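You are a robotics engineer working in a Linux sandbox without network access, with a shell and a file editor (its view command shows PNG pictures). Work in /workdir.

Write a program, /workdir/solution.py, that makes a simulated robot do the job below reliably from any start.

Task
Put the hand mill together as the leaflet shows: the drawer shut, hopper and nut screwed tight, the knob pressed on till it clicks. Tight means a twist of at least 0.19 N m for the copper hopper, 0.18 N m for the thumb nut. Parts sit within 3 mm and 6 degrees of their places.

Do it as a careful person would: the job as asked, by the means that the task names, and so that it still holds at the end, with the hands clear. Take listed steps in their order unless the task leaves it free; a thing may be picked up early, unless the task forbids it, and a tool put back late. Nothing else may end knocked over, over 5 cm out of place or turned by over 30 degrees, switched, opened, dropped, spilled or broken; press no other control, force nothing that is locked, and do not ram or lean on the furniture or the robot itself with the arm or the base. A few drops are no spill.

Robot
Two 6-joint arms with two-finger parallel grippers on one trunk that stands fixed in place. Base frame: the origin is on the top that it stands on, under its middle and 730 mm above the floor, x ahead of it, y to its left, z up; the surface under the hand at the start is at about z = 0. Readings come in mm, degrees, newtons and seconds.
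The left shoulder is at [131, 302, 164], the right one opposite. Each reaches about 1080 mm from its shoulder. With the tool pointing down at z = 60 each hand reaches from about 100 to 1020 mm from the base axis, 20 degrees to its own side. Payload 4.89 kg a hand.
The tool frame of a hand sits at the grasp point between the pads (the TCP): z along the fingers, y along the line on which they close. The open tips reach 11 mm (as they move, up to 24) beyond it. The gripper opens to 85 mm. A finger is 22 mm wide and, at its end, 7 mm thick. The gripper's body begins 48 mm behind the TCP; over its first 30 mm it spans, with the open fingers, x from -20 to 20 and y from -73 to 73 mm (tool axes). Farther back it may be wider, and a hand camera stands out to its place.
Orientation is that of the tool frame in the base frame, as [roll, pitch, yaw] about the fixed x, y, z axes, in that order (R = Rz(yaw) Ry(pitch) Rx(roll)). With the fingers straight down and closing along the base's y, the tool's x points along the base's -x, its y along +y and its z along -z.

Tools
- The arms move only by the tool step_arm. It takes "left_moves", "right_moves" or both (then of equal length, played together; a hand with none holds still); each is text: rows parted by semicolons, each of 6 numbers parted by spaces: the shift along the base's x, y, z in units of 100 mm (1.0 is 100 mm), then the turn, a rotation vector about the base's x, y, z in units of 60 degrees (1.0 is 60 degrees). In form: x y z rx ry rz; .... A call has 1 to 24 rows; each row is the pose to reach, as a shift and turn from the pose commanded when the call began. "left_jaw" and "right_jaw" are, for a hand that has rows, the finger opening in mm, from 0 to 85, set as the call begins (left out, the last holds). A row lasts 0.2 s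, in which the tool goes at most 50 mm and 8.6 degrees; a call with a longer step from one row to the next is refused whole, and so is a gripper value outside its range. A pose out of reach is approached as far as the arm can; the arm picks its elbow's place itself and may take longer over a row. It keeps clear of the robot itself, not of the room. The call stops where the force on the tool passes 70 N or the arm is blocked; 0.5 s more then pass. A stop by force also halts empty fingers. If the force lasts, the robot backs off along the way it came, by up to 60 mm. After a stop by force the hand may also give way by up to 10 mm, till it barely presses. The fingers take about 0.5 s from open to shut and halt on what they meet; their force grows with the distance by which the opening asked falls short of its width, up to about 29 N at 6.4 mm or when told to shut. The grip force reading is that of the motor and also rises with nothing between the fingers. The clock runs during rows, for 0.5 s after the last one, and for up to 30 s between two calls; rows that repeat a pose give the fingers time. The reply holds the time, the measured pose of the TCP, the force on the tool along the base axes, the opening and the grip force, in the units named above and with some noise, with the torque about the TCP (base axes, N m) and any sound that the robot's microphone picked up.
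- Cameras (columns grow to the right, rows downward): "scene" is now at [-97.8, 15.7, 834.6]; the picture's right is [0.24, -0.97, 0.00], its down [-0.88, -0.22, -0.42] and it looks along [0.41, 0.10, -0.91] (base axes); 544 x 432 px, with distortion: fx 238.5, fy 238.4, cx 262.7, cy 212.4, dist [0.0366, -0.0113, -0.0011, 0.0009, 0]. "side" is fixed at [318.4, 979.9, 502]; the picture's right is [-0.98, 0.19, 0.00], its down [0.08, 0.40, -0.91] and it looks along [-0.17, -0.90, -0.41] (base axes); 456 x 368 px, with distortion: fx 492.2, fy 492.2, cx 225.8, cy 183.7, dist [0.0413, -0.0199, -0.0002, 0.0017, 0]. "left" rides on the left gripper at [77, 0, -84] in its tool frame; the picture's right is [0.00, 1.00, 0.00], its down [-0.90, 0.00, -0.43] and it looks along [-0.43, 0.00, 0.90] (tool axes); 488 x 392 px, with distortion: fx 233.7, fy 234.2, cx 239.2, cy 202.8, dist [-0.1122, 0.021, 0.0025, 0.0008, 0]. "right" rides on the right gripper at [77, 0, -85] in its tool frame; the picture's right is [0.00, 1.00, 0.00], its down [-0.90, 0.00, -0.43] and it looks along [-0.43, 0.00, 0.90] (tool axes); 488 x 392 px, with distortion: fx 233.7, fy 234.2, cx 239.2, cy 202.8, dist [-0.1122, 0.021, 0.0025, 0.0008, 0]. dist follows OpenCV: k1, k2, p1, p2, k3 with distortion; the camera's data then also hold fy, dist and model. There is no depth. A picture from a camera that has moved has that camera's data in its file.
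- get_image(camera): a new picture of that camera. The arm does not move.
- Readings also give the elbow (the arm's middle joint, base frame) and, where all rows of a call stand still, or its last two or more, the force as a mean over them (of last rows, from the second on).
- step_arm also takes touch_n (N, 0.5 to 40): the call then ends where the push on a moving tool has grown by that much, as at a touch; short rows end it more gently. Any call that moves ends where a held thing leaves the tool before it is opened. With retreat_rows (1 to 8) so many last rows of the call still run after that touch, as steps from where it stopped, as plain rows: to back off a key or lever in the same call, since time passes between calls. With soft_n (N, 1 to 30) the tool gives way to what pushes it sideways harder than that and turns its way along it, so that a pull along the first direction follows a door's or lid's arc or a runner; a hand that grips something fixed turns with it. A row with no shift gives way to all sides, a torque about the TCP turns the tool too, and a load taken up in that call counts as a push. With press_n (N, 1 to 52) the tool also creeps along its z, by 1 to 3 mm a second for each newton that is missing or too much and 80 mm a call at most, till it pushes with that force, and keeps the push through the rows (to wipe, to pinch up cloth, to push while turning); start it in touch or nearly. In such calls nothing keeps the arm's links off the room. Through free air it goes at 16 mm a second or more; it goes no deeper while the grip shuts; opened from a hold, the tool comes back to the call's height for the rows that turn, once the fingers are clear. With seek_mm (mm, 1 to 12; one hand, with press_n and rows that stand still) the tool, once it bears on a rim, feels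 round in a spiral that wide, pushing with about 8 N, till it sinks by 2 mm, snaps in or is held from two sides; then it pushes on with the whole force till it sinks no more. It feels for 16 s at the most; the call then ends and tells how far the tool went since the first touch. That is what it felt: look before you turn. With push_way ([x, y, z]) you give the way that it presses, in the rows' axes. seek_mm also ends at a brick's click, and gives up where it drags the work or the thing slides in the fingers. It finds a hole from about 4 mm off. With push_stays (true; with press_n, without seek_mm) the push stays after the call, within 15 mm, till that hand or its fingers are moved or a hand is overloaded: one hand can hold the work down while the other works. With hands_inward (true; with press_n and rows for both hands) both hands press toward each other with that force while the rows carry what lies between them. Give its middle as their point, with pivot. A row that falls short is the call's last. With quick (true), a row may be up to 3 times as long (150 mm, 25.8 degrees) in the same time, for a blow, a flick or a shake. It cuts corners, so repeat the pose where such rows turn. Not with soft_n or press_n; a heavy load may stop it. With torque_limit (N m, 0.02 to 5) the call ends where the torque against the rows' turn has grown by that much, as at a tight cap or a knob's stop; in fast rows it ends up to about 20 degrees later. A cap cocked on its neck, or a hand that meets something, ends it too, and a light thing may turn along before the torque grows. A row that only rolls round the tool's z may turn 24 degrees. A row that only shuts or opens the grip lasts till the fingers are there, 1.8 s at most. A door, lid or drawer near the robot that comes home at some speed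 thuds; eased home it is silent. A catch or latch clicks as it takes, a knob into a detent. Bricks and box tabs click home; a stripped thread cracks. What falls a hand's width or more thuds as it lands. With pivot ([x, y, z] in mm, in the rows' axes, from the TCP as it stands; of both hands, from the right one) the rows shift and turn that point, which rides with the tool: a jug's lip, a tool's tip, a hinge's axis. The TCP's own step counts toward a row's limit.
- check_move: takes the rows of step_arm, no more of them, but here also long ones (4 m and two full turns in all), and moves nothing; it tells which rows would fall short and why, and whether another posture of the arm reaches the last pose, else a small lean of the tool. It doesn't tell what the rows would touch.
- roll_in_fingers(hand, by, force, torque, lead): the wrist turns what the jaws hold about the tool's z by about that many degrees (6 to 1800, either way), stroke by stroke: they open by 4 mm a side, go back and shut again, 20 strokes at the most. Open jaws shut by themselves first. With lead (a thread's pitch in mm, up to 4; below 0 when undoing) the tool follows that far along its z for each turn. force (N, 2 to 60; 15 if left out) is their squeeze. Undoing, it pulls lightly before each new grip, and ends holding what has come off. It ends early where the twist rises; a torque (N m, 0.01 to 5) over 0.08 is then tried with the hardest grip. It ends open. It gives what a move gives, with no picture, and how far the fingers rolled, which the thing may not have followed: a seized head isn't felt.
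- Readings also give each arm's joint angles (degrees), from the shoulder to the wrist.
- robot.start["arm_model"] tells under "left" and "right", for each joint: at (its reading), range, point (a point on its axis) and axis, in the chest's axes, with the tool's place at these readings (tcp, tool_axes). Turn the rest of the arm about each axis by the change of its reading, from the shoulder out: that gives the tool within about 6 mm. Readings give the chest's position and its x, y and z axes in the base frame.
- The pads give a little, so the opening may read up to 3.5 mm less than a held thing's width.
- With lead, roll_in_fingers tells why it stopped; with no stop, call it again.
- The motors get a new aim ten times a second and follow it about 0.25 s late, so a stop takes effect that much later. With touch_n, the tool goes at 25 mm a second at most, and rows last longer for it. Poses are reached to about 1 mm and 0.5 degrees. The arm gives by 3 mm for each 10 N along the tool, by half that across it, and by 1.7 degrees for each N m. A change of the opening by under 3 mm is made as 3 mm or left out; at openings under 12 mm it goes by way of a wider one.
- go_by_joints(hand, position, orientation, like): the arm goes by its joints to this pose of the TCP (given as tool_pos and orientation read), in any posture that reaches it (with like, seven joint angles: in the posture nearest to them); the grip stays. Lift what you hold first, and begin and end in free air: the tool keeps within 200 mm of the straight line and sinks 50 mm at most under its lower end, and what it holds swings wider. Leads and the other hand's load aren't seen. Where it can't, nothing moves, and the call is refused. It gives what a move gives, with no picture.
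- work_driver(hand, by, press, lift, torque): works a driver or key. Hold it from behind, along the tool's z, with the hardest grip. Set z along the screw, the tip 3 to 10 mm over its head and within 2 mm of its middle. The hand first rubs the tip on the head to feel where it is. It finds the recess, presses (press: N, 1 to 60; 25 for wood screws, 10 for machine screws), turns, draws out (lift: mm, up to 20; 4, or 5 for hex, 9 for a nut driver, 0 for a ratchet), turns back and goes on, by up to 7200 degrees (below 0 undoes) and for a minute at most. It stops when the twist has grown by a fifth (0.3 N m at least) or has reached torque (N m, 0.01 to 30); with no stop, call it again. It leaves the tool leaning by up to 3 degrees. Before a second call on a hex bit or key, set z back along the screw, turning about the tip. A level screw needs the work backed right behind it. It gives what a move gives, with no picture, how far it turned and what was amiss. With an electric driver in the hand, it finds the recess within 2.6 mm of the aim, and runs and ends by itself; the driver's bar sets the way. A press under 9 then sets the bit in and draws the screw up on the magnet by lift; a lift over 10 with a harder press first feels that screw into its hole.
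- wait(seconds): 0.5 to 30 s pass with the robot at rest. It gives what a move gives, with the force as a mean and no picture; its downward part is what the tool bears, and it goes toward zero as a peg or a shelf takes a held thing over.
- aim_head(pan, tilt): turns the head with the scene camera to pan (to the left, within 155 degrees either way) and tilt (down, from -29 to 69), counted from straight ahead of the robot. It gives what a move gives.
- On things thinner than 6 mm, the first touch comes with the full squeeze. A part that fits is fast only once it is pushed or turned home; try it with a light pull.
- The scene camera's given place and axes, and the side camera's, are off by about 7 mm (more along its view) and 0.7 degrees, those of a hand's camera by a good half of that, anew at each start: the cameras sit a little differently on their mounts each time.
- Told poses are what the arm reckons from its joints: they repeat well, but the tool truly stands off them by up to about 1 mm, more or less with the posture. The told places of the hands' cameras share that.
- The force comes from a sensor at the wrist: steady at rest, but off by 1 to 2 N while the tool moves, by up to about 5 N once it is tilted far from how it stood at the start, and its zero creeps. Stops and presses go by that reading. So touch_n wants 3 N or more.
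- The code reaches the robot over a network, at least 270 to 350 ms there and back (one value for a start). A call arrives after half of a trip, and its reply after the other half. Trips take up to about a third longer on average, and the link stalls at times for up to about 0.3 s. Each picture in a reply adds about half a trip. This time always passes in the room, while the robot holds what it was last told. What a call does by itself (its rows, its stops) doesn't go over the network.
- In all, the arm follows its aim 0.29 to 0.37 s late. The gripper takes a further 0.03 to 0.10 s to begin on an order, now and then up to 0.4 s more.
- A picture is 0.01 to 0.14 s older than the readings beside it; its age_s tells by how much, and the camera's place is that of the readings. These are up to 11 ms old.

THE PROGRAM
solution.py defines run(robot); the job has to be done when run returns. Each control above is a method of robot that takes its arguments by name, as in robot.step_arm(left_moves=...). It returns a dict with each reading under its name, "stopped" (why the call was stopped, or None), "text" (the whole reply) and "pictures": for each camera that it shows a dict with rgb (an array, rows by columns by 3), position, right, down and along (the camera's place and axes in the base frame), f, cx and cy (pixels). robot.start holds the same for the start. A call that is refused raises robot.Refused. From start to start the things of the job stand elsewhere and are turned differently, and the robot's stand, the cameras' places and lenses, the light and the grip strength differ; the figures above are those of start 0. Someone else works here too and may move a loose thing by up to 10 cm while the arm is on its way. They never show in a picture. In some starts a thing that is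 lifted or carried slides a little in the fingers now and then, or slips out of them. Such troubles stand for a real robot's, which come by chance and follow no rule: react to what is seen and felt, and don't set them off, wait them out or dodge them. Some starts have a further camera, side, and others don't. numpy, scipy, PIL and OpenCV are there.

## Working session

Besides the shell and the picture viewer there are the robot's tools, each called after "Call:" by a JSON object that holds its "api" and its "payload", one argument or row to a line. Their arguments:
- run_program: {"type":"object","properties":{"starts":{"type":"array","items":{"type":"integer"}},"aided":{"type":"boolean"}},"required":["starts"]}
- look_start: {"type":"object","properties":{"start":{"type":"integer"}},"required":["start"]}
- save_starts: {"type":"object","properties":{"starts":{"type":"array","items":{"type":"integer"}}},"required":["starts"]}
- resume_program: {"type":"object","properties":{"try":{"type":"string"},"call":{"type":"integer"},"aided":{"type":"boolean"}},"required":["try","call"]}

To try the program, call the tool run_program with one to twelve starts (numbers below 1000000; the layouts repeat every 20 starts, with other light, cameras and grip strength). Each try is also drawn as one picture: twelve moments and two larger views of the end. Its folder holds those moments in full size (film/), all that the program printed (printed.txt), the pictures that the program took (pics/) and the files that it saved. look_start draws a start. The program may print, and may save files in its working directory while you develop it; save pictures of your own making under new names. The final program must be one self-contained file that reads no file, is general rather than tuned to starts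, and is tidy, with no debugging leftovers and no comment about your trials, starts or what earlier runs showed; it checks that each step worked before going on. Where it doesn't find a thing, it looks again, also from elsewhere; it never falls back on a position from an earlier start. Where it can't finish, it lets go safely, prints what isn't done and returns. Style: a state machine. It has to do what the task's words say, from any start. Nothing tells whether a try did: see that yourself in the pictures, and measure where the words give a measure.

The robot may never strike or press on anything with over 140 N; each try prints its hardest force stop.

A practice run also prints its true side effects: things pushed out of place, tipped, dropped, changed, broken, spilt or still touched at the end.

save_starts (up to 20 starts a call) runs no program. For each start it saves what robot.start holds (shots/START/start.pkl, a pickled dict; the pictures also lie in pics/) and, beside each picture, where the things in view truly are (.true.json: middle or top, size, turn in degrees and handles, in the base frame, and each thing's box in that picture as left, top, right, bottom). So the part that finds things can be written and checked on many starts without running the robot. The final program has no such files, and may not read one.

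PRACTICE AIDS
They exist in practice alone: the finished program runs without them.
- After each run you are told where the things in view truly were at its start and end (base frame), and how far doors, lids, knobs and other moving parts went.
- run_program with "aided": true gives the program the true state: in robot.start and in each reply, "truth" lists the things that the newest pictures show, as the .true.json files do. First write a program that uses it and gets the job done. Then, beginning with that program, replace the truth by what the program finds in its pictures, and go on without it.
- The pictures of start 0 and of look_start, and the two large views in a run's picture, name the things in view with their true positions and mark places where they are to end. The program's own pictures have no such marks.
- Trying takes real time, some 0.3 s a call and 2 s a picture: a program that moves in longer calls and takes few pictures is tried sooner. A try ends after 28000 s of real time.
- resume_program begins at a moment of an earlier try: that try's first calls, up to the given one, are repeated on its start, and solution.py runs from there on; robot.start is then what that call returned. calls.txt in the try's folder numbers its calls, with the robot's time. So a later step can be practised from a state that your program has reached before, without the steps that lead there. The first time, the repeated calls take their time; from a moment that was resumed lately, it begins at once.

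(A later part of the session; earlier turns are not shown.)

```bash
cd /workdir; cat src/15_stuff.py src/20_shapes.py src/30_robot.py
```

```text
# Materials, as (warmth, lightness, hue).
# Warmth is (red - blue) / (red + blue); hue tells where green lies between them.
BRASS, COPPER, RED = (0.64, 0.5, 0.68), (0.57, 0.3, 0.32), (0.54, 0.3, 0.08)
WALNUT, BEECH, BRISTLE = (0.42, 0.3, 0.37), (0.38, 0.5, 0.53), (0.2, 0.12, 0.4)
BLACK, CERAMIC, STEEL = (0.0, 0.08, 0.5), (0.03, 0.8, 0.5), (0.02, 0.45, 0.5)
PAPER, BLUE, BACKDROP = (0.02, 0.85, 0.5), (-0.08, 0.55, 0.3), (0.02, 0.5, 0.5)
METALS = BRASS, COPPER, STEEL
# ======================================================================================
# Solids. Each gives its edges as seen from an eye, meets rays and tells distances.
# ======================================================================================

class Solid:
    """Base of the primitives: `at` is its pose in the model, `stuff` its material."""

    def __init__(self, stuff, at):
        self.stuff = stuff
        self.at = np.eye(4) if at is None else at
        self.back = inverse(self.at)

    def moved(self, T):
        other = copy.copy(self)
        Solid.__init__(other, self.stuff, T @ self.at)
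        return other

    def edges(self, eye, spacing):
        """Points, tangents, outward directions and 'is an outline' of the edges facing the eye."""
        eye = carry(self.back, eye)
        points, tangents, first, second = self.creases(spacing)
        sight = unit(eye - points)
        a, b = (sight * first).sum(1), (sight * second).sum(1)
        outline, sharp = np.minimum(a, b) < 0.02, (first * second).sum(1) < 0.8
        keep = (np.maximum(a, b) > 0.02) & (outline | sharp)
        found = [(points[keep], tangents[keep], unit(first + second)[keep], outline[keep])]
        points, tangents, outward, outline = map(np.concatenate, zip(*found, *self.limbs(eye, spacing)))
        R = self.at[:3, :3]
        return carry(self.at, points), tangents @ R.T, outward @ R.T, outline

    def limbs(self, eye, spacing):
        return []

    def depth(self, eye, rays):
        """How far each ray goes before it meets the solid; infinite where it misses."""
        with np.errstate(divide='ignore', invalid='ignore'):
            return self.own_depth(carry(self.back, eye), rays @ self.at[:3, :3])

    def gap(self, points):
        """Distance of points from the surface, negative inside."""
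        return self.own_gap(carry(self.back, points))


class Box(Solid):
    def __init__(self, stuff, xs, ys, zs, at=None):
        super().__init__(stuff, at)
        self.low, self.high = np.array([xs, ys, zs], float).T
        self.cache = {}

    def creases(self, spacing):
        if spacing not in self.cache:
            rows, ends, axes = [], (self.low, self.high), np.eye(3)
            for k, i, j in itertools.product(range(3), (0, 1), (0, 1)):
                a, b = (k + 1) % 3, (k + 2) % 3
                length = self.high[k] - self.low[k]
                n = max(1, round(length / spacing))
                start = axes[a] * ends[i][a] + axes[b] * ends[j][b] + axes[k] * self.low[k]
                points = start + np.outer((np.arange(n) + 0.5) / n * length, axes[k])
                rows.append([points] + [np.tile(v, (n, 1)) for v in
                                        (axes[k], axes[a] * (2 * i - 1), axes[b] * (2 * j - 1))])
            self.cache[spacing] = [np.concatenate(column) for column in zip(*rows)]
        return self.cache[spacing]

    def own_depth(self, eye, rays):
        a, b = (self.low - eye) / rays, (self.high - eye) / rays
        enter, leave = np.minimum(a, b).max(1), np.maximum(a, b).min(1)
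        return np.where((enter <= leave) & (enter > 0), enter, np.inf)

    def own_gap(self, points):
        out = np.maximum(self.low - points, points - self.high)
        return np.linalg.norm(np.maximum(out, 0), axis=-1) + np.minimum(out.max(-1), 0)


class Lathe(Solid):
    """A solid of revolution about z. Its closed profile of (r, z) runs anticlockwise."""

    def __init__(self, stuff, profile, at=None):
        super().__init__(stuff, at)
        self.a = np.array(profile, float)
        self.d = np.roll(self.a, -1, 0) - self.a
        self.normal = unit(self.d[:, ::-1] * (1, -1))
        self.real = (self.a[:, 0] > 0) | (self.d[:, 0] != 0)
        self.cache = {}

    def creases(self, spacing):
        if spacing not in self.cache:
            rows = []
            for (r, z), after, before in zip(self.a, self.normal, np.roll(self.normal, 1, 0)):
                if r > 0:
                    n = max(8, round(2 * np.pi * r / spacing))
                    phi = (np.arange(n) + 0.5) * 2 * np.pi / n
                    out = np.column_stack([np.cos(phi), np.sin(phi), np.zeros(n)])
                    rows.append([out * r + Z * z, np.cross(Z, out),
                                 out * before[0] + Z * before[1], out * after[0] + Z * after[1]])
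            self.cache[spacing] = [np.concatenate(column) for column in zip(*rows)]
        return self.cache[spacing]

    def limbs(self, eye, spacing):
        reach, phi, found = np.hypot(eye[0], eye[1]) + 1e-9, bearing(eye), []
        for (r, z), (dr, dz), (nr, nz) in zip(self.a, self.d, self.normal):
            cosine = (r * nr - (eye[2] - z) * nz) / (reach * nr) if nr > 0.01 else 1
            if abs(cosine) < 1:
                n = max(1, round(np.hypot(dr, dz) / spacing))
                s = (np.arange(n)[:, None] + 0.5) / n
                for side in (-1, 1):
                    out = heading(phi + side * np.degrees(np.arccos(cosine)))
                    found.append((out * (r + s * dr) + Z * (z + s * dz), np.tile(unit(out * dr + Z * dz), (n, 1)),
                                  np.tile(out * nr + Z * nz, (n, 1)), np.ones(n, bool)))
        return found

    def own_depth(self, eye, rays):
        (r, z), (dr, dz) = self.a[self.real].T, self.d[self.real].T
        flat, up = dz == 0, rays[:, 2:]
        aa, ab, bb = (rays[:, :2] ** 2).sum(1)[:, None], rays[:, :2] @ eye[:2, None], eye[:2] @ eye[:2]
        t = (z[flat] - eye[2]) / up
        s = (np.sqrt(aa * t * t + 2 * ab * t + bb) - r[flat]) / dr[flat]
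        hits = [np.where((s >= 0) & (s <= 1) & (t > 0), t, np.inf)]
        r, z, dr, dz = r[~flat], z[~flat], dr[~flat], dz[~flat]
        c, m = r + dr / dz * (eye[2] - z), dr / dz * up
        A, B = aa - m * m, ab - c * m
        root = np.sqrt(B * B - A * (bb - c * c))
        for t in ((-B - root) / A, (-B + root) / A):
            s = (eye[2] + t * up - z) / dz
            hits.append(np.where((s >= 0) & (s <= 1) & (t > 0), t, np.inf))
        return np.hstack(hits).min(1)

    def own_gap(self, points):
        a, d = self.a[self.real], self.d[self.real]
        r, z = np.hypot(points[..., :1], points[..., 1:2]) - a[:, 0], points[..., 2:] - a[:, 1]
        s = np.clip((r * d[:, 0] + z * d[:, 1]) / (d ** 2).sum(1), 0, 1)
        distance = np.hypot(r - s * d[:, 0], z - s * d[:, 1]).min(-1)
        crossed = ((z < 0) != (z < d[:, 1])) & ((r * d[:, 1] - z * d[:, 0]) * d[:, 1] < 0)
        return np.where(crossed.sum(-1) % 2 == 1, -distance, distance)


def rod(stuff, radius, z0, z1, at=None):
    return Lathe(stuff, [(0, z0), (radius, z0), (radius, z1), (0, z1)], at)


def tube(stuff, inner, outer, z0, z1, at=None):
    return Lathe(stuff, [(inner, z0), (outer, z0), (outer, z1), (inner, z1)], at)


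class Model:
    """A rigid thing made of solids."""

    def __init__(self, *solids):
        self.solids = solids
        self.stuffs = np.array([s.stuff for s in solids] + [BACKDROP])
        creases = [carry(s.at, s.creases(3)[0]) for s in solids]
        self.main_stuff = max(zip(map(len, creases), (s.stuff for s in solids)))[1]
        self.hull = np.concatenate(creases)
        self.low, self.high = self.hull.min(0), self.hull.max(0)
        self.middle = (self.low + self.high) / 2
        self.radius = np.linalg.norm(self.hull - self.middle, axis=1).max()

    def gap_within(self, points, reach):
        """Like gap, but only exact up to `reach`, which makes it quick."""
        gaps = np.maximum(self.low - points, points - self.high).max(-1)
        near = gaps < reach
        if near.any():
            gaps[near] = self.gap(points[near])
        return gaps

    def cast(self, eye, rays):
        """Depth of each ray, and the number of the solid that it meets (-1 for none)."""
        depths = np.array([s.depth(eye, rays) for s in self.solids])
        nearest = depths.min(0)
        return nearest, np.where(np.isfinite(nearest), depths.argmin(0), -1)

    def gap(self, points):
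        return np.min([s.gap(points) for s in self.solids], axis=0)

    def contour(self, eye, spacing):
        """Visible edge points with tangents, outward directions, weights and both sides' stuffs."""
        points, tangents, outward, outline = map(np.concatenate, zip(*(s.edges(eye, spacing) for s in self.solids)))
        sight = points - eye
        distance = np.linalg.norm(sight, axis=1)
        across = unit(np.cross(sight, tangents))
        across *= np.where((across * outward).sum(1) < 0, -1, 1)[:, None]
        (inner, own), (outer, behind) = (self.cast(eye, unit(sight + side * 0.25 * across)) for side in (-1, 1))
        seen = (own >= 0) & (inner > distance - np.where(outline, 15, 3.5)) & (outer > distance - 1.5)
        step = outer > inner + 2.5
        inside, outside = self.stuffs[own], self.stuffs[behind]
        unlike = (inside != outside).any(1)
        kept = seen & np.where(outline, step | unlike, ~step & (unlike | (self.gap(points + 0.3 * outward) > 0.1)))
        weight = np.where(unlike, 1.0, np.where(outline, 0.5, 0.2))
        return [a[kept] for a in (points, tangents, across, weight, inside, outside)]


def joined(*placed):
    """One model from (model, pose) pairs."""
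    return Model(*(solid.moved(T) for model, T in placed for solid in model.solids))


def distance(a, A, b, B, reach=15.0):
    """The least distance between two placed models, up to `reach`."""
    if norm(carry(A, a.middle) - carry(B, b.middle)) > a.radius + b.radius + reach:
        return reach
    T = inverse(B) @ A
    return min(b.gap_within(carry(T, a.hull), reach).min(), a.gap_within(carry(inverse(T), b.hull), reach).min(), reach)
# ======================================================================================
# The robot's own shape: grippers, arms and the head's pole.
# ======================================================================================

CAMERA = frame((76.8, 0, -84.7), (-0.4302, 0, 0.9027), Y)   # a hand's camera in its tool frame, as designed
PAD_LENGTH = 37.5
PAD_SIDES = Model(*(Box(PAPER, (10.95, 11), ys, (-26.5, 7.7)) for ys in ((-49.3, -44), (44, 49.3))))   # when open


def fingertip(gap):
    """How far the fingertips reach beyond the TCP at this opening."""
    return np.sqrt(57.5 ** 2 - (gap / 2 - 5.5) ** 2) - 33.5


def link(a, b, half_width, half_depth):
    """A bar of the finger linkage between two (y, z) points."""
    a, b = np.r_[0, a], np.r_[0, b]
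    return Box(BLACK, (-half_width, half_width), (-half_depth, half_depth),
               (-half_depth, norm(b - a) + half_depth), frame(a, b - a, X))


@functools.lru_cache(64)
def gripper(gap):
    """The hand with its camera, in the tool frame, at an opening of whole mm."""
    tip, half = fingertip(gap), gap / 2
    swing = np.arcsin((half - 5.5) / 57.5)
    knuckle = np.array([30.6, -83.5]) + 31.7 * np.array([np.cos(0.58 - swing), np.sin(0.58 - swing)])
    solids = [rod(BLACK, 38, -142, -94), Box(BLACK, (-20, 20), (-42, 42), (-96, -70)),
              Box(BLACK, (-20, 20), (-22, 22), (-70, -52)), Box(BLACK, (66, 98), (-14, 14), (-110, -78)),
              Box(BLACK, (30, 70), (-8, 8), (-124, -96)), Box(BLACK, (-56, -26), (-22, 22), (-118, -78))]
    for side in (-1, 1):
        flip = np.array([side, 1])
        inner, outer = (half + 7.5, tip - 44.5) * flip, (half + 25.5, tip - 51) * flip
        solids += [Box(BLACK, (-11, 11), sorted((side * half, side * (half + 7.5))), (tip - PAD_LENGTH, tip)),
                   link((13.2, -77.5) * flip, inner, 19.5, 6), link(knuckle * flip, outer, 14, 6),
                   link((30.6, -83.5) * flip, knuckle * flip, 14, 6),
                   link((half + 11, tip - 38) * flip, outer, 13.5, 5),
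                   link((half + 8.5, tip - 8) * flip, (half + 11.5, tip - 38) * flip, 8.5, 3.5)]
    return Model(*solids)


POLE = Model(rod(BLACK, 47, 0, 42), Box(BLACK, (-45, 45), (-30, 30), (42, 80)),
             Box(BLACK, (-90, 80), (-25, 25), (80, 112)), Box(BLACK, (-20, 20), (-16, 16), (108, 760)),
             Box(BLACK, (-190, -30), (-34, 34), (150, 760)), Box(BLACK, (-170, 40), (-90, 90), (760, 900)))

FOOT = Model(rod(BLACK, 76, 0, 100))

HAND_BALLS = np.array([(0, 0, -120, 42), (0, 0, -80, 44), (84, 0, -95, 26), (52, 0, -112, 24), (-48, 0, -91, 30)]
                      + [(0, side * y, z, r) for side in (-1, 1) for y, z, r in
                         ((52, -82, 24), (52, -48, 28), (20, -45, 26), (44, -18, 19), (44, 6, 17),
                          (16, -14, 19), (16, 12, 17))], float)


class Balls:
    """A row of balls that can stand in a camera's sight, like a Model."""

    def __init__(self, middles, radii):
        self.middles, self.radii = middles, radii
        self.middle = middles.mean(0)
        self.radius = (np.linalg.norm(middles - self.middle, axis=1) + radii).max()

    def cast(self, eye, rays):
        ahead = rays @ (self.middles - eye).T
        inside = self.radii ** 2 - ((self.middles - eye) ** 2).sum(1) + ahead ** 2
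        depths = np.where((inside > 0) & (ahead > 0), ahead - np.sqrt(abs(inside)), np.inf)
        return depths.min(1), depths.argmin(1)


class Linkage:
    """One arm's kinematics. Postures are its six joint angles; the left arm mirrors the right."""

    # The links as rows of balls: first and last point of the skeleton, radius and number of balls.
    LINKS = [(0, 1, 72, 2), (2, 3, 60, 3), (10, 4, 52, 10), (4, 5, 57, 3), (5, 6, 42, 9), (6, 7, 42, 4),
             (7, 8, 42, 3), (8, 9, 42, 3)]
    HEEL = 38   # the upper arm begins so far behind the shoulder's axis, at the skeleton's last point

    def __init__(self, description, chest, side):
        self.side = side
        points = carry(chest, description['point'])[[0, 1, 3, 4, 5, 6]]
        self.base, self.limits = points[0], np.array(description['range'])[[0, 1, 3, 4, 5, 6]]
        across = unit(points[1] - points[0])
        steps = np.diff(points, axis=0)
        self.offsets = steps[:4] @ across
        self.upper, self.fore = np.linalg.norm(steps[1:3] - np.outer(self.offsets[1:3], across), axis=1)
        self.wrist = norm(steps[4]) / np.sqrt(2)
        self.hand = self.wrist + norm(carry(chest, description['tcp']) - points[5])
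        self.owner = np.repeat(np.arange(len(self.LINKS) + 1), [n for *_, n in self.LINKS] + [len(HAND_BALLS)])
        self.radii = np.r_[np.array([r for _, _, r, _ in self.LINKS])[self.owner[:-len(HAND_BALLS)]], HAND_BALLS[:, 3]]
        hand, low = self.owner == 8, np.arange(len(self.owner)) < 9
        pairs = [np.outer(hand, self.owner == 0), np.outer(hand, low | (self.owner >= 6)), low]
        margins = np.select(pairs, [6, 24, 39], 48)
        self.margins = np.minimum(margins, margins.T)   # between its balls and those of the other arm

    def skeleton(self, postures):
        """For each posture the points along the arm and the tool's pose."""
        pan, lift, elbow, pitch, bend, roll = np.radians(np.atleast_2d(postures)).T[:, :, None]
        ahead = X * np.cos(pan) + Y * np.sin(pan) * self.side
        left = np.cross(Z, ahead)
        across = left * self.side
        upper, fore, wrist = (ahead * np.sin(a) + Z * np.cos(a)
                              for a in (lift, lift + elbow, lift + elbow - pitch + np.pi / 2))
        z = across * np.cos(bend) + np.cross(left, wrist) * np.sin(bend)
        x = -wrist * np.cos(roll) - np.cross(z, wrist) * np.sin(roll) * self.side
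        start = self.base + 0 * ahead
        steps = [across * self.offsets[0], upper * self.upper, across * self.offsets[1], fore * self.fore,
                 across * self.offsets[3], wrist * self.wrist, z * self.wrist]
        joints = list(itertools.accumulate([start] + steps))
        points = np.stack([start * (1, 1, 0) + 20 * Z, start - 60 * Z, *joints, joints[1] - upper * self.HEEL], 1)
        poses = np.tile(np.eye(4), (len(z), 1, 1))
        poses[:, :3] = np.stack([x, np.cross(z, x), z, joints[-2] + z * self.hand], 2)
        return points, poses

    def poses(self, postures):
        return self.skeleton(postures)[1]

    def balls(self, postures):
        """For each posture the middles of the balls that cover the arm, and the tool's pose."""
        points, poses = self.skeleton(postures)
        rows = [points[:, a, None] + np.linspace(0, 1, n)[:, None] * (points[:, b] - points[:, a])[:, None]
                for a, b, _, n in self.LINKS]
        return np.concatenate(rows + [carry_all(poses, HAND_BALLS[:, :3])], 1), poses

    def posture(self, T):
        """The elbow-up posture for a tool pose; None where there is none away from limits and singularities."""
        x, z = T[:3, 0], T[:3, 2]
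        centre, offset = place_of(T) - z * self.hand - self.base, self.offsets.sum()
        if norm(centre[:2]) < offset + 40:
            return None
        pan = bearing(centre) - self.side * np.degrees(np.arcsin(offset / norm(centre[:2])))
        ahead, left = heading(pan), heading(pan + 90)
        wrist = unit(np.cross(z, left))
        u, v = (centre - wrist * self.wrist) @ ahead, (centre - wrist * self.wrist) @ Z
        cosine = (u * u + v * v - self.upper ** 2 - self.fore ** 2) / (2 * self.upper * self.fore)
        if not -1 < cosine < 0.96 or abs(z @ left) > 0.93:
            return None
        elbow = np.arccos(cosine)
        lift = np.arctan2(u, v) - np.arctan2(self.fore * np.sin(elbow), self.upper + self.fore * cosine)
        q = np.degrees([np.radians(pan * self.side), lift, elbow, lift + elbow + np.arctan2(wrist[2], wrist @ ahead),
                        np.arccos(z @ left * self.side), np.arctan2(np.cross(x, wrist) @ z, -x @ wrist) * self.side])
        return q if ((q > self.limits[:, 0] + 3) & (q < self.limits[:, 1] - 3)).all() else None

    def own_room(self, balls):
        """By how much the arm's far links stay outside the margins of its near ones, for each posture."""
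        hand, wrist, near = self.owner == 8, (self.owner >= 5) & (self.owner < 8), self.owner <= 2
        return np.min([ball_gap(balls[:, a], self.radii[a], balls[:, b], self.radii[b], margin)
                       for a, b, margin in ((hand, near, 26), (wrist, near, 50), (hand, self.owner == 4, 20))], axis=0)

    def mutual_room(self, balls, others, hands=True):
        """By how much the arm stays outside the margins of the other one; its hand's are left out unless `hands`."""
        skipped = np.outer(self.owner == 8, self.owner == 8) & (not hands)
        return ball_gap(balls, self.radii, others, self.radii, np.where(skipped, -np.inf, self.margins))


def carry_all(poses, points):
    return points @ poses[:, :3, :3].transpose(0, 2, 1) + poses[:, None, :3, 3]


def ball_gap(a, a_radii, b, b_radii, margins):
    """By how much two sets of balls are farther apart than their margins, for each posture."""
    squares = (a * a).sum(-1)[..., None] + (b * b).sum(-1)[..., None, :] - 2 * a @ np.swapaxes(b, -1, -2)
    return (np.sqrt(np.maximum(squares, 0)) - a_radii[:, None] - b_radii - margins).min((-1, -2))
```

```bash
cd /workdir; cat src/50_motion.py
```

```text
# ======================================================================================
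# Motion: the arms, the room that they have, and the paths that they take.
# ======================================================================================

JOINT_WEIGHTS = np.array([1, 1, 0.8, 0.5, 0.5, 0.3])
OUT_OF_REACH = 'out of reach'


class Hitch(Exception):
    """A step did not go as planned."""


@dataclass
class Load:
    """A part in a hand, with its pose in the tool frame and its width between the pads."""
    part: Part
    hold: np.ndarray
    width: float


class Arm:
    """An arm with its hand: readings, the camera's mount, the load, and moves along given poses."""

    def __init__(self, rig, name, side):
        self.rig, self.name, self.side = rig, name, side
        start = rig.robot.start
        chest = frame(start['chest position'], start['chest axes'][2], start['chest axes'][0])
        self.linkage = Linkage(start['arm_model'][name], chest, side)
        self.mount = np.eye(4)
        self.load = None
        self.home = shift(420, -350 * side, 420) @ turn(180 * Y)
        self.waiting = self.linkage.posture(self.home)   # where it is counted on to be while the other arm works

    def reading(self, key):
        return np.array(self.rig.readings[f'{self.name}_{key}'], float)

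    @property
    def pose(self):
        T = shift(self.reading('tool_pos'))
        T[:3, :3] = Rotation.from_euler('xyz', self.reading('orientation'), degrees=True).as_matrix()
        return T

    @property
    def posture(self):
        return self.reading('joint angles')[[0, 1, 3, 4, 5, 6]]

    @property
    def gap(self):
        return float(np.clip(self.reading('finger_gap'), 0, 85))

    def rows(self, poses):
        here = self.pose
        return ';'.join(' '.join(f'{v:.5f}' for v in np.r_[(place_of(T) - place_of(here)) / 100,
                                                          turn_vector(T @ inverse(here)) / 60]) for T in poses)

    def follow(self, poses, jaw=None, **options):
        """Go through poses that lie a row apart; returns why the arm stopped early, or None."""
        if jaw is not None:
            options[f'{self.name}_jaw'] = float(np.clip(jaw, 0, 85))
        for first in range(0, len(poses), 20):
            rows = {f'{self.name}_moves': self.rows(poses[first:first + 20])}
            reply = self.rig.call('step_arm', **rows, **options)
            if self.load and ('left the tool' in reply['text'] or self.gap < self.load.width - 6):
                load, self.load = self.load, None
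                self.rig.last_seen[load.part] = place_of(self.pose)
                self.stay(2, jaw=load.width + 8)
                raise Hitch(f'the {load.part.name} slipped out of the fingers')
            if reply['stopped'] or OUT_OF_REACH in reply['text']:
                return reply['stopped'] or OUT_OF_REACH
        return None

    def line(self, T, pace=25.0, **options):
        """Go straight to a pose, by about `pace` mm a row."""
        here = self.pose
        count = max(norm(place_of(T) - place_of(here)) / pace, norm(turn_vector(T @ inverse(here))) / 6, 1)
        count = int(np.ceil(count))
        return self.follow([blend(here, T, (k + 1) / count) for k in range(count)], **options)

    def stay(self, rows=3, **options):
        return self.follow([self.pose] * rows, **options)

    def settle(self, T):
        """Go straight to a pose and take out what the arm misses it by."""
        for _ in range(3):
            stop = self.line(T, 10)
            if stop or norm(place_of(T) - place_of(self.pose)) < 0.25:
                break
        return stop

    def manages(self, poses):
        """Whether the robot itself reckons that the hand can go through these poses."""
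        return 'fall short' not in self.rig.call('check_move', **{f'{self.name}_moves': self.rows(poses)})['text']

    def strain(self, T):
        """How awkward a pose is for this arm; None if it is out of reach."""
        posture = self.linkage.posture(T)
        if posture is None:
            return None
        _, _, elbow, _, bend, roll = posture
        return ((roll / 110) ** 2 + ((bend - 90) / 35) ** 2 + max(elbow - 140, 35 - elbow, 0) / 8
                + max(T[1, 3] * self.side + 50, 0) / 80)

    @contextlib.contextmanager
    def stationed(self, T):
        """Count on this arm for a while to wait at a pose."""
        usual, self.waiting = self.waiting, self.linkage.posture(T)
        try:
            yield
        finally:
            self.waiting = usual

    def look(self):
        picture = self.rig.call('get_image', camera=self.name)['pictures'][self.name]
        return View(picture, self.pose, self.mount, self.screens())

    def screens(self):
        """What of the robot can stand in this hand's sight."""
        found = []
        for arm in self.rig.arms:
            links = arm.linkage
            far = links.owner < (5 if arm is self else 8)
            found += [(gripper(round(arm.gap)), arm.pose),
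                      (Balls(links.balls(arm.posture)[0][0, far], links.radii[far] + 5), np.eye(4))]
        return found


class Rig:
    """The robot, and what is known to stand around it."""

    MARGIN = 10.0   # between the arms and things
    SAG = 15.0      # more than that under a load, which may slide down in the fingers

    def __init__(self, robot):
        self.robot, self.readings, self.reply = robot, dict(robot.start), robot.start
        self.arms = [Arm(self, 'left', -1), Arm(self, 'right', 1)]
        self.things = {'pole': (POLE, np.eye(4))}
        self.things.update({f'{arm.name} foot': (FOOT, shift(arm.linkage.base * (1, 1, 0))) for arm in self.arms})
        self.bounds = np.array([(-1000.0, -600.0, 0.0), (650.0, 600.0, 1100.0)])
        self.leeway = 0.0     # by how much a stroke among things may cut into the robot's margins to itself
        self.chance = np.random.default_rng(0)
        self.heard = []
        self.last_seen = {}   # per part, where it was last known to be

    def call(self, control, **arguments):
        try:
            self.reply = getattr(self.robot, control)(**arguments)
        except self.robot.Refused as refusal:
            raise Hitch(f'{control} was refused: {refusal}')
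        self.readings.update(self.reply)
        self.heard += [line for line in self.reply['text'].splitlines() if line.startswith('heard')]
        return self.reply

    @contextlib.contextmanager
    def supposing(self, **changes):
        """Reckon for a while with things placed otherwise; None leaves a thing out."""
        real = self.things
        self.things = {name: placed for name, placed in {**real, **changes}.items() if placed}
        try:
            yield
        finally:
            self.things = real

    def other(self, arm):
        return self.arms[arm is self.arms[0]]

    def nearer_first(self, place):
        return sorted(self.arms, key=lambda arm: place[1] * arm.side)

    def employ(self, arm):
        """Have the other arm wait where it is counted on to be."""
        other = self.other(arm)
        if abs(other.posture - other.waiting).max() > 5:
            self.travel(other, other.linkage.poses(other.waiting)[0])

    def arm_room(self, arm, postures, partner=None, whole=True, load=None):
        """For each posture, by how much the arm stays outside all margins.

        `partner` is the other arm's posture. Unless `whole`, hand and load are left to closer checks.
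        """
        links, other, load = arm.linkage, self.other(arm), load or arm.load
        balls, poses = links.balls(postures)
        others = other.linkage.balls(other.posture if partner is None else partner)[0]
        room = np.minimum(links.own_room(balls), links.mutual_room(balls, others, whole)) + self.leeway * (not whole)
        moving = (links.owner >= 2) & ((links.owner < 8) | whole)
        balls, radii = balls[:, moving], links.radii[moving]
        if whole and load:
            hull = load.part.model.hull
            points = carry_all(poses, carry(load.hold, hull[::len(hull) // 40 + 1]))
            balls = np.hstack([balls, points, points - self.SAG * Z])
            radii = np.r_[radii, np.full(2 * points.shape[1], 4.0)]
        gaps = np.minimum(balls - self.bounds[0], self.bounds[1] - balls).min(-1)
        for model, T in self.things.values():
            gaps = np.minimum(gaps, model.gap_within(carry(inverse(T), balls), 100))
        return np.minimum(room, (gaps - radii).min(1) - self.MARGIN)

    def route(self, arm, goal, caution=0.0):
        """Postures from the present one to the goal, between which the joints can move evenly."""
        links, ends = arm.linkage, np.array([arm.posture, goal])
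        rooms = np.minimum(self.arm_room(arm, ends), caution) - 2

        def advance(a, b):
            """The last free posture on the way from a to b. Only near the ends may it have as little room as they."""
            line = between(a, b, 1.0)
            least = [np.interp(np.linalg.norm((line - end) * JOINT_WEIGHTS, axis=1), (4, 20), (room, caution - 2))
                     for end, room in zip(ends, rooms)]
            free = self.arm_room(arm, line) >= np.minimum(*least)
            free &= (abs(line[:, 4] - 90) < 72) & (line[:, 2] > 12)
            return b if free.all() else line[max(free.argmin() - 3, 0)]

        def grow(tree, aim):
            """Trees are lists of branches, each of which runs from the root to a tip."""
            branch = min(tree, key=lambda branch: norm((branch[-1] - aim) * JOINT_WEIGHTS))
            tree.append(branch + [advance(branch[-1], aim)])
            return tree[-1]

        if rooms[1] < -4:
            return None
        raised = [links.posture(shift(0, 0, up) @ T) for up in (60, 130, 220) for T in links.poses(ends)]
        aims = [goal] + [q for q in raised if q is not None]
        trees = [[[end]] for end in ends]
        for attempt in range(400):
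            aim = aims[attempt] if attempt < len(aims) else np.clip(
                aims[self.chance.integers(len(aims))] + self.chance.normal(size=6) * 16 / JOINT_WEIGHTS,
                links.limits[:, 0] + 5, links.limits[:, 1] - 5)
            side = attempt // 2 % 2 if attempt >= len(aims) else max(attempt - 1, 0) % 2
            first = grow(trees[side], aim)
            second = grow(trees[1 - side], first[-1])
            if second[-1] is first[-1]:
                path = first + second[-2::-1]
                return shortened(path[::-1] if side else path, lambda a, b: advance(a, b) is b)
        return None

    def gets_to(self, arm, T, jaw=None):
        """Take the hand through free air to a pose; returns False if there is no way.

        Where the robot shies from itself, the hand goes back a little, and a way with wider margins is tried.
        """
        goal = arm.linkage.posture(T)
        for caution in () if goal is None else (0, 15, 35):
            path = self.route(arm, goal, caution)
            if path is None:
                break
            poses = [arm.pose] + paced(arm.linkage, path, 30 if arm.load else 38) + [T]
            stop = arm.follow(poses[1:], jaw)
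            if stop is None:
                return True
            reached = np.argmin([apart(pose, arm.pose)[0] + 5 * apart(pose, arm.pose)[1] for pose in poses])
            for pose in poses[max(reached - 2, 0):reached + 1][::-1]:
                arm.line(pose)
            if stop != OUT_OF_REACH:
                raise Hitch(f'the {arm.name} arm was stopped on its way: {stop}')
        return False

    def travel(self, arm, T, jaw=None):
        if not self.gets_to(arm, T, jaw):
            raise Hitch(f'the {arm.name} arm finds no way')


def paced(linkage, path, pace):
    """The hand's poses along a path of postures, a row apart."""
    poses = linkage.poses(np.vstack([between(a, b, 0.2) for a, b in zip(path, path[1:])]))
    turns = Rotation.from_matrix(poses[1:, :3, :3] @ poses[:-1, :3, :3].transpose(0, 2, 1)).magnitude()
    steps = np.maximum(np.linalg.norm(np.diff(poses[:, :3, 3], axis=0), axis=1) / pace, np.degrees(turns) / 6.5)
    return list(poses[np.searchsorted(np.cumsum(steps), np.linspace(0, steps.sum(), int(steps.sum()) + 2)[1:-1])])


def between(a, b, step):
    return np.linspace(a, b, int(abs((b - a) * JOINT_WEIGHTS).max() / step) + 2)


def shortened(path, joins):
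    """Cut the corners of a path wherever `joins` allows the direct way."""
    for _ in range(2):
        points = [q for a, b in zip(path, path[1:]) for q in np.linspace(a, b, 5)[:-1]] + [path[-1]]
        path, at = [points[0]], 0
        while at < len(points) - 1:
            at = next((k for k in range(len(points) - 1, at + 1, -1) if joins(points[at], points[k])), at + 1)
            path.append(points[at])
        path.reverse()
    return path
```

```bash
cd /workdir; cat src/55_bench.py
```

```text
# ======================================================================================
# The bench: what is known of the table and the mill, and the looks that keep it true.
# ======================================================================================

def pointing(place, yaw=0.0, lean=0.0):
    """A tool pose with the fingers down, turned by `yaw`, then leant so that the camera's side rises."""
    return shift(place) @ turn(Z * yaw) @ turn(Y * (180 + lean))


def viewpoint(target, yaw, lean, away):
    """The tool pose at which the camera sees a target from this far, well clear of the fingers."""
    T = pointing((0, 0, 0), yaw, lean)
    return shift(target - carry(T @ CAMERA @ turn(X * 14), Z * away)) @ T


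def block(xs, ys, zs, at=None):
    """A space that the arms keep out of while it is not known what stands there."""
    return Model(Box(BACKDROP, xs, ys, zs, at))


class Bench:
    # Where the left hand looks from; the right one mirrors it.
    # Overviews: x, y, z, yaw. Sweeps: x and y from the board's middle, yaw, lean. The others: yaw, lean.
    OVERVIEWS = ((330, 260, 420, 0), (360, 170, 480, 25), (300, 330, 470, -30))
    SWEEPS = ((50, 330, 0, 0), (-60, 330, 90, 0), (-190, 100, -30, 10), (-100, 290, -150, 5))
    ROUND_VIEWS = ((-150, 0), (-80, -30), (0, -25), (80, 0), (-60, 30))
    SIDES, LOW_SIDES = ((-110, -15), (0, -20), (110, -15)), ((-100, 25), (0, -20), (100, 25))
    FIRM = ('spindle', 'ring', 'hopper', 'lid', 'collar')   # parts that mark the mill's axis once they are in
    # How stiffly the mill holds a part, along and about the part's axes, where it is not just free to rise.
    PLAY = {'drawer': (3, 0.01, 100, 100, 100, 3), 'crank': (30, 30, 0.3, 10, 0.5, 0.01),
            'knob': (3, 3, 0.1, 3, 3, 100), 'brush': (10, 10, 0.1, 0.3, 0.3, 100)}

    def __init__(self, rig):
        self.rig = rig
        self.seated = []      # names of the parts that are in the mill
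        self.proof = {}       # per loose part, the views that show it as it lies
        self.studied = set()  # (part, arm) where that arm has seen it from close by
        self.ground = None

    # ---- What is known ----

    def pose(self, name):
        return self.rig.things[name][1]

    def middle(self, name):
        return carry(self.pose(name), self.rig.things[name][0].middle)

    def others(self, *names):
        """All known things but the named ones, and the parts in the hands."""
        held = [(arm.load.part.model, arm.pose @ arm.load.hold) for arm in self.rig.arms if arm.load]
        return held + [placed for name, placed in self.rig.things.items()
                       if name not in names and not name.startswith('unseen')]

    def note(self, part, T, views=(), seated=False):
        self.forget(part)
        self.rig.things.pop(f'unseen {part.name}', None)
        self.rig.things[part.name], self.proof[part] = (part.model, T), list(views)
        self.seated += [part.name] * seated

    def forget(self, part):
        if part.name in self.rig.things:
            self.rig.last_seen[part] = self.middle(part.name)
            del self.rig.things[part.name]
        self.seated = [name for name in self.seated if name != part.name]
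        self.studied -= {(part, arm) for arm in self.rig.arms}

    def doubt(self, part):
        """Have a part looked for anew. Till it is found, the arms keep clear of where it was."""
        if part.name in self.rig.things:
            self.rig.things[f'unseen {part.name}'] = self.rig.things[part.name]
            self.forget(part)

    def crank_turn(self):
        """Which way the crank points, in the stand's frame."""
        return bearing((inverse(self.pose('stand')) @ self.pose('crank'))[:3, 0])

    def seat(self, part, spin=0.0):
        """Where a part belongs. The knob's seat goes round with the crank."""
        around = self.crank_turn() if part.name == 'knob' else 0.0
        return self.pose('stand') @ turn(Z * around) @ shift(part.seat) @ turn(Z * spin)

    def entry(self, part, spin=0.0):
        """A part's poses on its way out of the mill."""
        return [shift(self.pose('stand')[:3, :3] @ offset) @ self.seat(part, spin) for offset in part.entry]

    def off_seat(self, part):
        """By how much a part in the mill misses its seat, in mm and in degrees of tilt."""
        T, seat = self.pose(part.name), self.seat(part)
        return norm(place_of(T) - place_of(seat)), angle_between(T[:3, 2], Z)

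    def map_ground(self):
        middle = place_of(self.pose('board'))[:2]
        supports = [self.rig.things[name] for name in ('board', 'stand', *self.seated)]
        supports += [(LEAFLET, T) for model, T in self.rig.things.values() if model is EASEL]
        self.ground = Ground(middle - (360, 600), middle + (300, 600), supports)

    # ---- Looking ----

    def look_at(self, arm, target, yaw, lean, away):
        """A list with one view of the target, from as near to the wanted side as the arm gets; else empty."""
        self.rig.employ(arm)
        changes = itertools.product((0, 30, 60), (0, -20, 20, -40, 40), (0, -10, 10, 25))
        for farther, turned, leant in sorted(changes, key=lambda c: c[0] / 30 + abs(c[1]) / 20 + abs(c[2]) / 10):
            T = viewpoint(target, yaw + turned, lean + leant, away + farther)
            posture = arm.linkage.posture(T)
            if posture is not None and self.rig.arm_room(arm, posture)[0] > 0 and self.rig.gets_to(arm, T):
                return [arm.look()]
        return []

    def look_around(self, target, away, arms=None, sides=SIDES):
        """Views of a target from several sides, by the first arm that gets more than one."""
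        views, turned = [], self.rig.chance.uniform(-20, 20)
        for arm in arms or self.rig.nearer_first(target):
            for yaw, lean in sides:
                views += self.look_at(arm, target, yaw + turned, lean, away)
            if len(views) > 1:
                break
        return views

    def look_over(self, arm, scatter=0.0):
        """Views of the arm's half of the table."""
        views, mirror = [], -arm.side
        for x, y, yaw, lean in self.SWEEPS + self.rig.chance.normal(size=(4, 4)) * scatter * (1, 1, 1, 0.2):
            views += self.look_at(arm, carry(self.pose('board'), (x, y * mirror, -BOARD_TOP)), yaw * mirror, lean, 330)
        return views

    def scan_board(self, model, yaws, place, reach, views, blockers=()):
        """The best sighting of a big thing that stands on the board near a place."""
        board = Ground(place[:2] - 300, place[:2] + 300, [self.rig.things['board']])
        return scan_upright(model, yaws, place, reach, views, board, blockers)

    # ---- The first survey ----

    def survey(self):
        """Find board, stand, leaflets and parts, and calibrate both hand cameras on the way."""
        things, views = self.rig.things, []
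        things['unseen parts'] = block((215, 900), (-900, 900), (0, 130)), np.eye(4)
        things['unseen back'] = block((480, 900), (-900, 900), (0, 270)), np.eye(4)
        self.find_board_and_stand()
        for arm in self.rig.arms:
            views += self.look_over(arm)
            for yaw, lean in self.ROUND_VIEWS:
                views += self.look_at(arm, self.middle('stand'), -yaw * arm.side, lean, 245)
            self.calibrate(arm, [view for view in views if view.mount is arm.mount])
        things['board'] = BOARD, fit(BOARD, self.pose('board'), views, (8, 5, 3, 2), UPRIGHT, self.others('board'))
        self.find_leaflets(views)
        self.find(list(PARTS.values()), views)
        del things['unseen parts']

    def find_board_and_stand(self):
        rig, views = self.rig, []
        for x, y, z, yaw in rig.chance.permutation(self.OVERVIEWS) if 'stand' in rig.things else self.OVERVIEWS:
            for arm in rig.arms:
                rig.travel(arm, pointing((x, -y * arm.side, z), -yaw * arm.side))
            views += [arm.look() for arm in rig.arms]
            board = scan_upright(BOARD, range(-12, 13, 3), 300 * X, 260, views, Ground((0, 0), (9, 9), []))
            ground = Ground((-120, -600), (700, 600), [(BOARD, board.pose)])
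            stand = scan_upright(STAND, range(0, 360, 10), place_of(board.pose), 130, views, ground)
            if min(board.score, stand.score) > 0.15:
                break
        else:
            raise Hitch('the board with the stand is not to be seen')
        rig.things.update(board=(BOARD, board.pose), stand=(STAND, stand.pose))
        rig.things['unseen back'] = block((0, 150), (-540, 540), (0, 305), shift(160, 0, 0) @ turn(30 * Y)), board.pose
        x, y, _ = place_of(board.pose)
        rig.bounds[:, 1], rig.bounds[1, 0] = (y - 640, y + 690), x + 365

    def calibrate(self, arm, views):
        """Find how the hand's camera sits on its mount, from views of the stand from all sides and of the fingers."""
        stand = self.pose('stand')
        views = [view for view in views if len(Trace(view, STAND, stand).points) > 60]
        yaws = bearing(stand[:3, 0]) + np.arange(0, 360, 90)   # from afar, its sides are easily taken for each other
        stand = self.scan_board(STAND, yaws, carry(stand, STAND.middle), 45, views).pose
        stand = fit(STAND, stand, views, (12, 10, 8, 6, 4, 3), UPRIGHT, mount=arm.mount)
        stand = best_of(judged(STAND, stand @ turn(Z * spin), views) for spin in range(0, 360, 90)).pose
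        stand = fit(STAND, stand, views, (6, 4, 3, 2, 2), UPRIGHT, mount=arm.mount, marks=PAD_SIDES)
        if len(views) < 3 or judged(STAND, stand, views).score < 0.35:
            arm.mount[:] = np.eye(4)
            raise Hitch(f'the {arm.name} camera could not be calibrated')
        self.rig.things['stand'] = STAND, stand

    def find_leaflets(self, views):
        """Once both are found, they take the place of the space kept free for them."""
        ledge, found = Ground((0, 0), (9, 9), [(block((-9, 99), (-9, 99), (0, LEAFLET.low[2])), np.eye(4))]), {}
        for side in (-1, 1):
            place = carry(self.pose('board'), (250, 240 * side, 0))
            chosen = best_views(views, place + (-50, 0, 60), 150, [], 5)
            leaflet = scan_upright(LEAFLET, range(-9, 10, 3), place, 90, chosen, ledge)
            if leaflet.score > 0.2:
                found[f'leaflet {side}'] = EASEL, leaflet.pose
        self.rig.things.update(found)
        if len(found) == 2:
            del self.rig.things['unseen back']

    # ---- Loose parts ----

    def find(self, parts, views=()):
        """Look for parts in the given views, round where they were last, then all over the table, and again."""
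        def batches():
            yield views
            for part in [part for part in parts if part in self.rig.last_seen and len(parts) < 3]:
                yield self.look_around(self.rig.last_seen[part] * (1, 1, 0) + 20 * Z, 310)
            for scatter in (0, 40, 60):
                for arm in self.rig.arms:
                    yield self.look_over(arm, scatter) + self.look_around(self.middle('stand'), 300, [arm])

        self.map_ground()
        search = Search(self.ground, self.others())
        for batch in filter(None, batches()):
            search.add_views(batch)
            for part, sighting in search.find([part for part in parts if part.name not in self.rig.things]).items():
                if sighting.score > search.LIKELY:
                    self.note(part, sighting.pose, sighting.views)
                    doubtful = sighting.score <= search.SURE or sighting.pose[2, 2] < 0.5
                    if doubtful and self.study(part, search=search):
                        search.add_things([self.rig.things[part.name]])
            if all(part.name in self.rig.things for part in parts):
                return
        raise Hitch('not to be seen: ' + ', '.join(part.name for part in parts if part.name not in self.rig.things))

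    def study(self, part, arm=None, search=None):
        """Look at a loose part from close by and from several sides; returns whether it is there."""
        place = self.middle(part.name)
        views = self.look_around(place, 195, arm and [arm])
        close = Search(self.ground, self.others(part.name))
        close.add_views(views)
        refitted = fit(part.model, self.pose(part.name), views, (8, 5, 3, 2, 2), None, close.known)
        sighting = best_of([close.at(part, place, ways_to_lie(part)), close.settled(part, refitted, views)])
        if search:
            search.add_views(views)
        if views and sighting.score < 0.3:
            self.forget(part)
            return False
        if views:
            self.note(part, sighting.pose, views)
        self.studied |= {(part, other) for other in self.rig.arms
                         if other is arm or any(view.mount is other.mount for view in views)}
        return True

    def refit(self, part, view):
        """Correct a part's pose by a new view; returns whether it still lies about where it did."""
        T, blockers = self.pose(part.name), self.others(part.name)
        views = [view] + [old for old in self.proof[part] if old.mount is view.mount]
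        stiffness = UPRIGHT if self.ground.bears_flat(part, T) else np.eye(6) * 0.3
        T = fit(part.model, T, views, (8, 5, 3, 2, 2), stiffness, blockers)
        in_sight = len(Trace(view, part.model, T, blockers).points) > 15
        if in_sight and judged(part.model, T, [view], blockers).score < 0.2:
            self.forget(part)
            return False
        self.rig.things[part.name] = part.model, T
        return True

    def refit_load(self, arm, view):
        """Correct the held part's pose in the hand: it may have slid down between the pads, and a long one swung."""
        load, arm.load = arm.load, None
        hand, model, blockers = arm.pose, load.part.model, self.others()
        arm.load = load
        T, pads, y = hand @ load.hold, carry(hand, (0, 0, fingertip(arm.gap) - 6)), hand[:3, 1]
        axes = frame(pads, y * y[2] - Z, np.cross(Z, y))   # its z is the way down between the pads

        def sighting(start, reaches, play):
            stiffness = stiffness_in(axes, play, axes[:3, :3].T @ (pads - carry(start, model.middle)))
            return judged(model, fit(model, start, [view], reaches, stiffness, blockers), [view], blockers)

        slid = [sighting(shift(axes[:3, 2] * by) @ T, (3, 2, 2), (20, 200, 2, 100, 20, 100)) for by in (2, 4, 6, 8)]
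        if model.radius > 35:
            slides = np.array([(x, 0, z) for x in range(-6, 7, 3) for z in range(0, 25, 3)]) @ axes[:3, :3].T
            choices = [(turn_about(pads, y * swing) @ T, slides) for swing in range(-30, 31, 10)]
            loose = (0.5, 200, 0.1, 100, 0.05, 100)
            slid += [sighting(T, (16, 12, 8, 5, 3, 2, 2), loose)]
            slid += [sighting(start, (6, 4, 2, 2), loose) for start in likeliest(model, choices, [view], blockers, 3)]
        for found in slid:   # the greater the change, the more plainly the picture has to show it
            moved, turned = apart(found.pose, T, model.middle)
            found.score = (found.score - 0.07 - 0.007 * moved - 0.005 * turned) * (found.score > 0.45)
        load.hold = inverse(hand) @ best_of([sighting(T, (5, 3, 2, 2), (20, 200, 40, 100, 2, 100))] + slid).pose

    # ---- The mill ----

    def mill(self):
        """The stand with the parts that mark its axis, as one model, and everything else."""
        names, stand = ['stand'] + [name for name in self.seated if name in self.FIRM], self.pose('stand')
        model = joined(*((self.rig.things[name][0], inverse(stand) @ self.pose(name)) for name in names))
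        return model, self.others(*names)

    def move_mill(self, stand):
        change = stand @ inverse(self.pose('stand'))
        for name in ['stand'] + self.seated:
            self.rig.things[name] = self.rig.things[name][0], change @ self.pose(name)

    def refit_mill(self, arm, views):
        """Correct the mill's pose. If it is not where it was, look for it; returns whether the views held."""
        model, blockers = self.mill()
        fitted = fit(model, self.pose('stand'), views, (7, 4, 3, 2, 2), UPRIGHT, blockers)
        found = judged(model, fitted, views, blockers)
        if found.score > 0.25:
            self.move_mill(found.pose)
            return True
        place, yaw = self.middle('stand'), round(bearing(self.pose('stand')[:3, 0]))
        views = self.look_around(place, 360, [arm])
        blockers = self.others('stand', *self.seated)
        found = self.scan_board(model, range(yaw - 60, yaw + 61, 10), place, 130, views, blockers)
        if found.score < 0.25:
            raise Hitch('the mill is not to be seen')
        self.move_mill(found.pose)
        self.map_ground()
        return False

    def sight_in_mill(self, part, views):
        """Look for a part on its way into its seat. If it is there, note how it sits and return True.

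        How far in it is, is taken as it was felt unless the views clearly show otherwise.
        """
        model, seat, blockers = part.model, self.seat(part), self.others(part.name)
        way, free = seat[:3, :3] @ unit(part.entry[1]), np.array(self.PLAY.get(part.name, (30, 30, 0.1, 3, 3, 100)))
        held = np.r_[np.maximum(free[:3], 30 * abs(unit(part.entry[1]))), free[3:]]
        shifts, turns = np.arange(-2.0, norm(part.entry[1]) + 4, 2)[:, None] * way, [np.eye(4)]
        if part.name == 'crank':
            turns = [turn(Z * spin) @ turn(Y * droop) for spin in range(0, 360, 4) for droop in (0, 7)]
            shifts, free = (0 * shifts[:1], held) if 'nut' in self.seated else (shifts, free)

        def sighting(T, play):
            T = fit(model, T, views, (5, 3, 2, 2), stiffness_in(T, play, -model.middle), blockers)
            return judged(model, T, views, blockers)

        choices = [(seat @ R, shifts) for R in turns]
        found = best_of(sighting(T, free) for T in likeliest(model, choices, views, blockers))
        if part.name in self.seated:
            T = self.pose(part.name).copy()
            T[:3, 3] = place_of(seat) + way * max((place_of(T) - place_of(seat)) @ way, 0)
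            felt, found = sighting(T, held), best_of([found, sighting(T, free)])
            found = found if found.score > max(felt.score + 0.08, 0.25) else felt
        if found.score > 0.2:
            self.note(part, found.pose, views, seated=True)
        return found.score > 0.2
```

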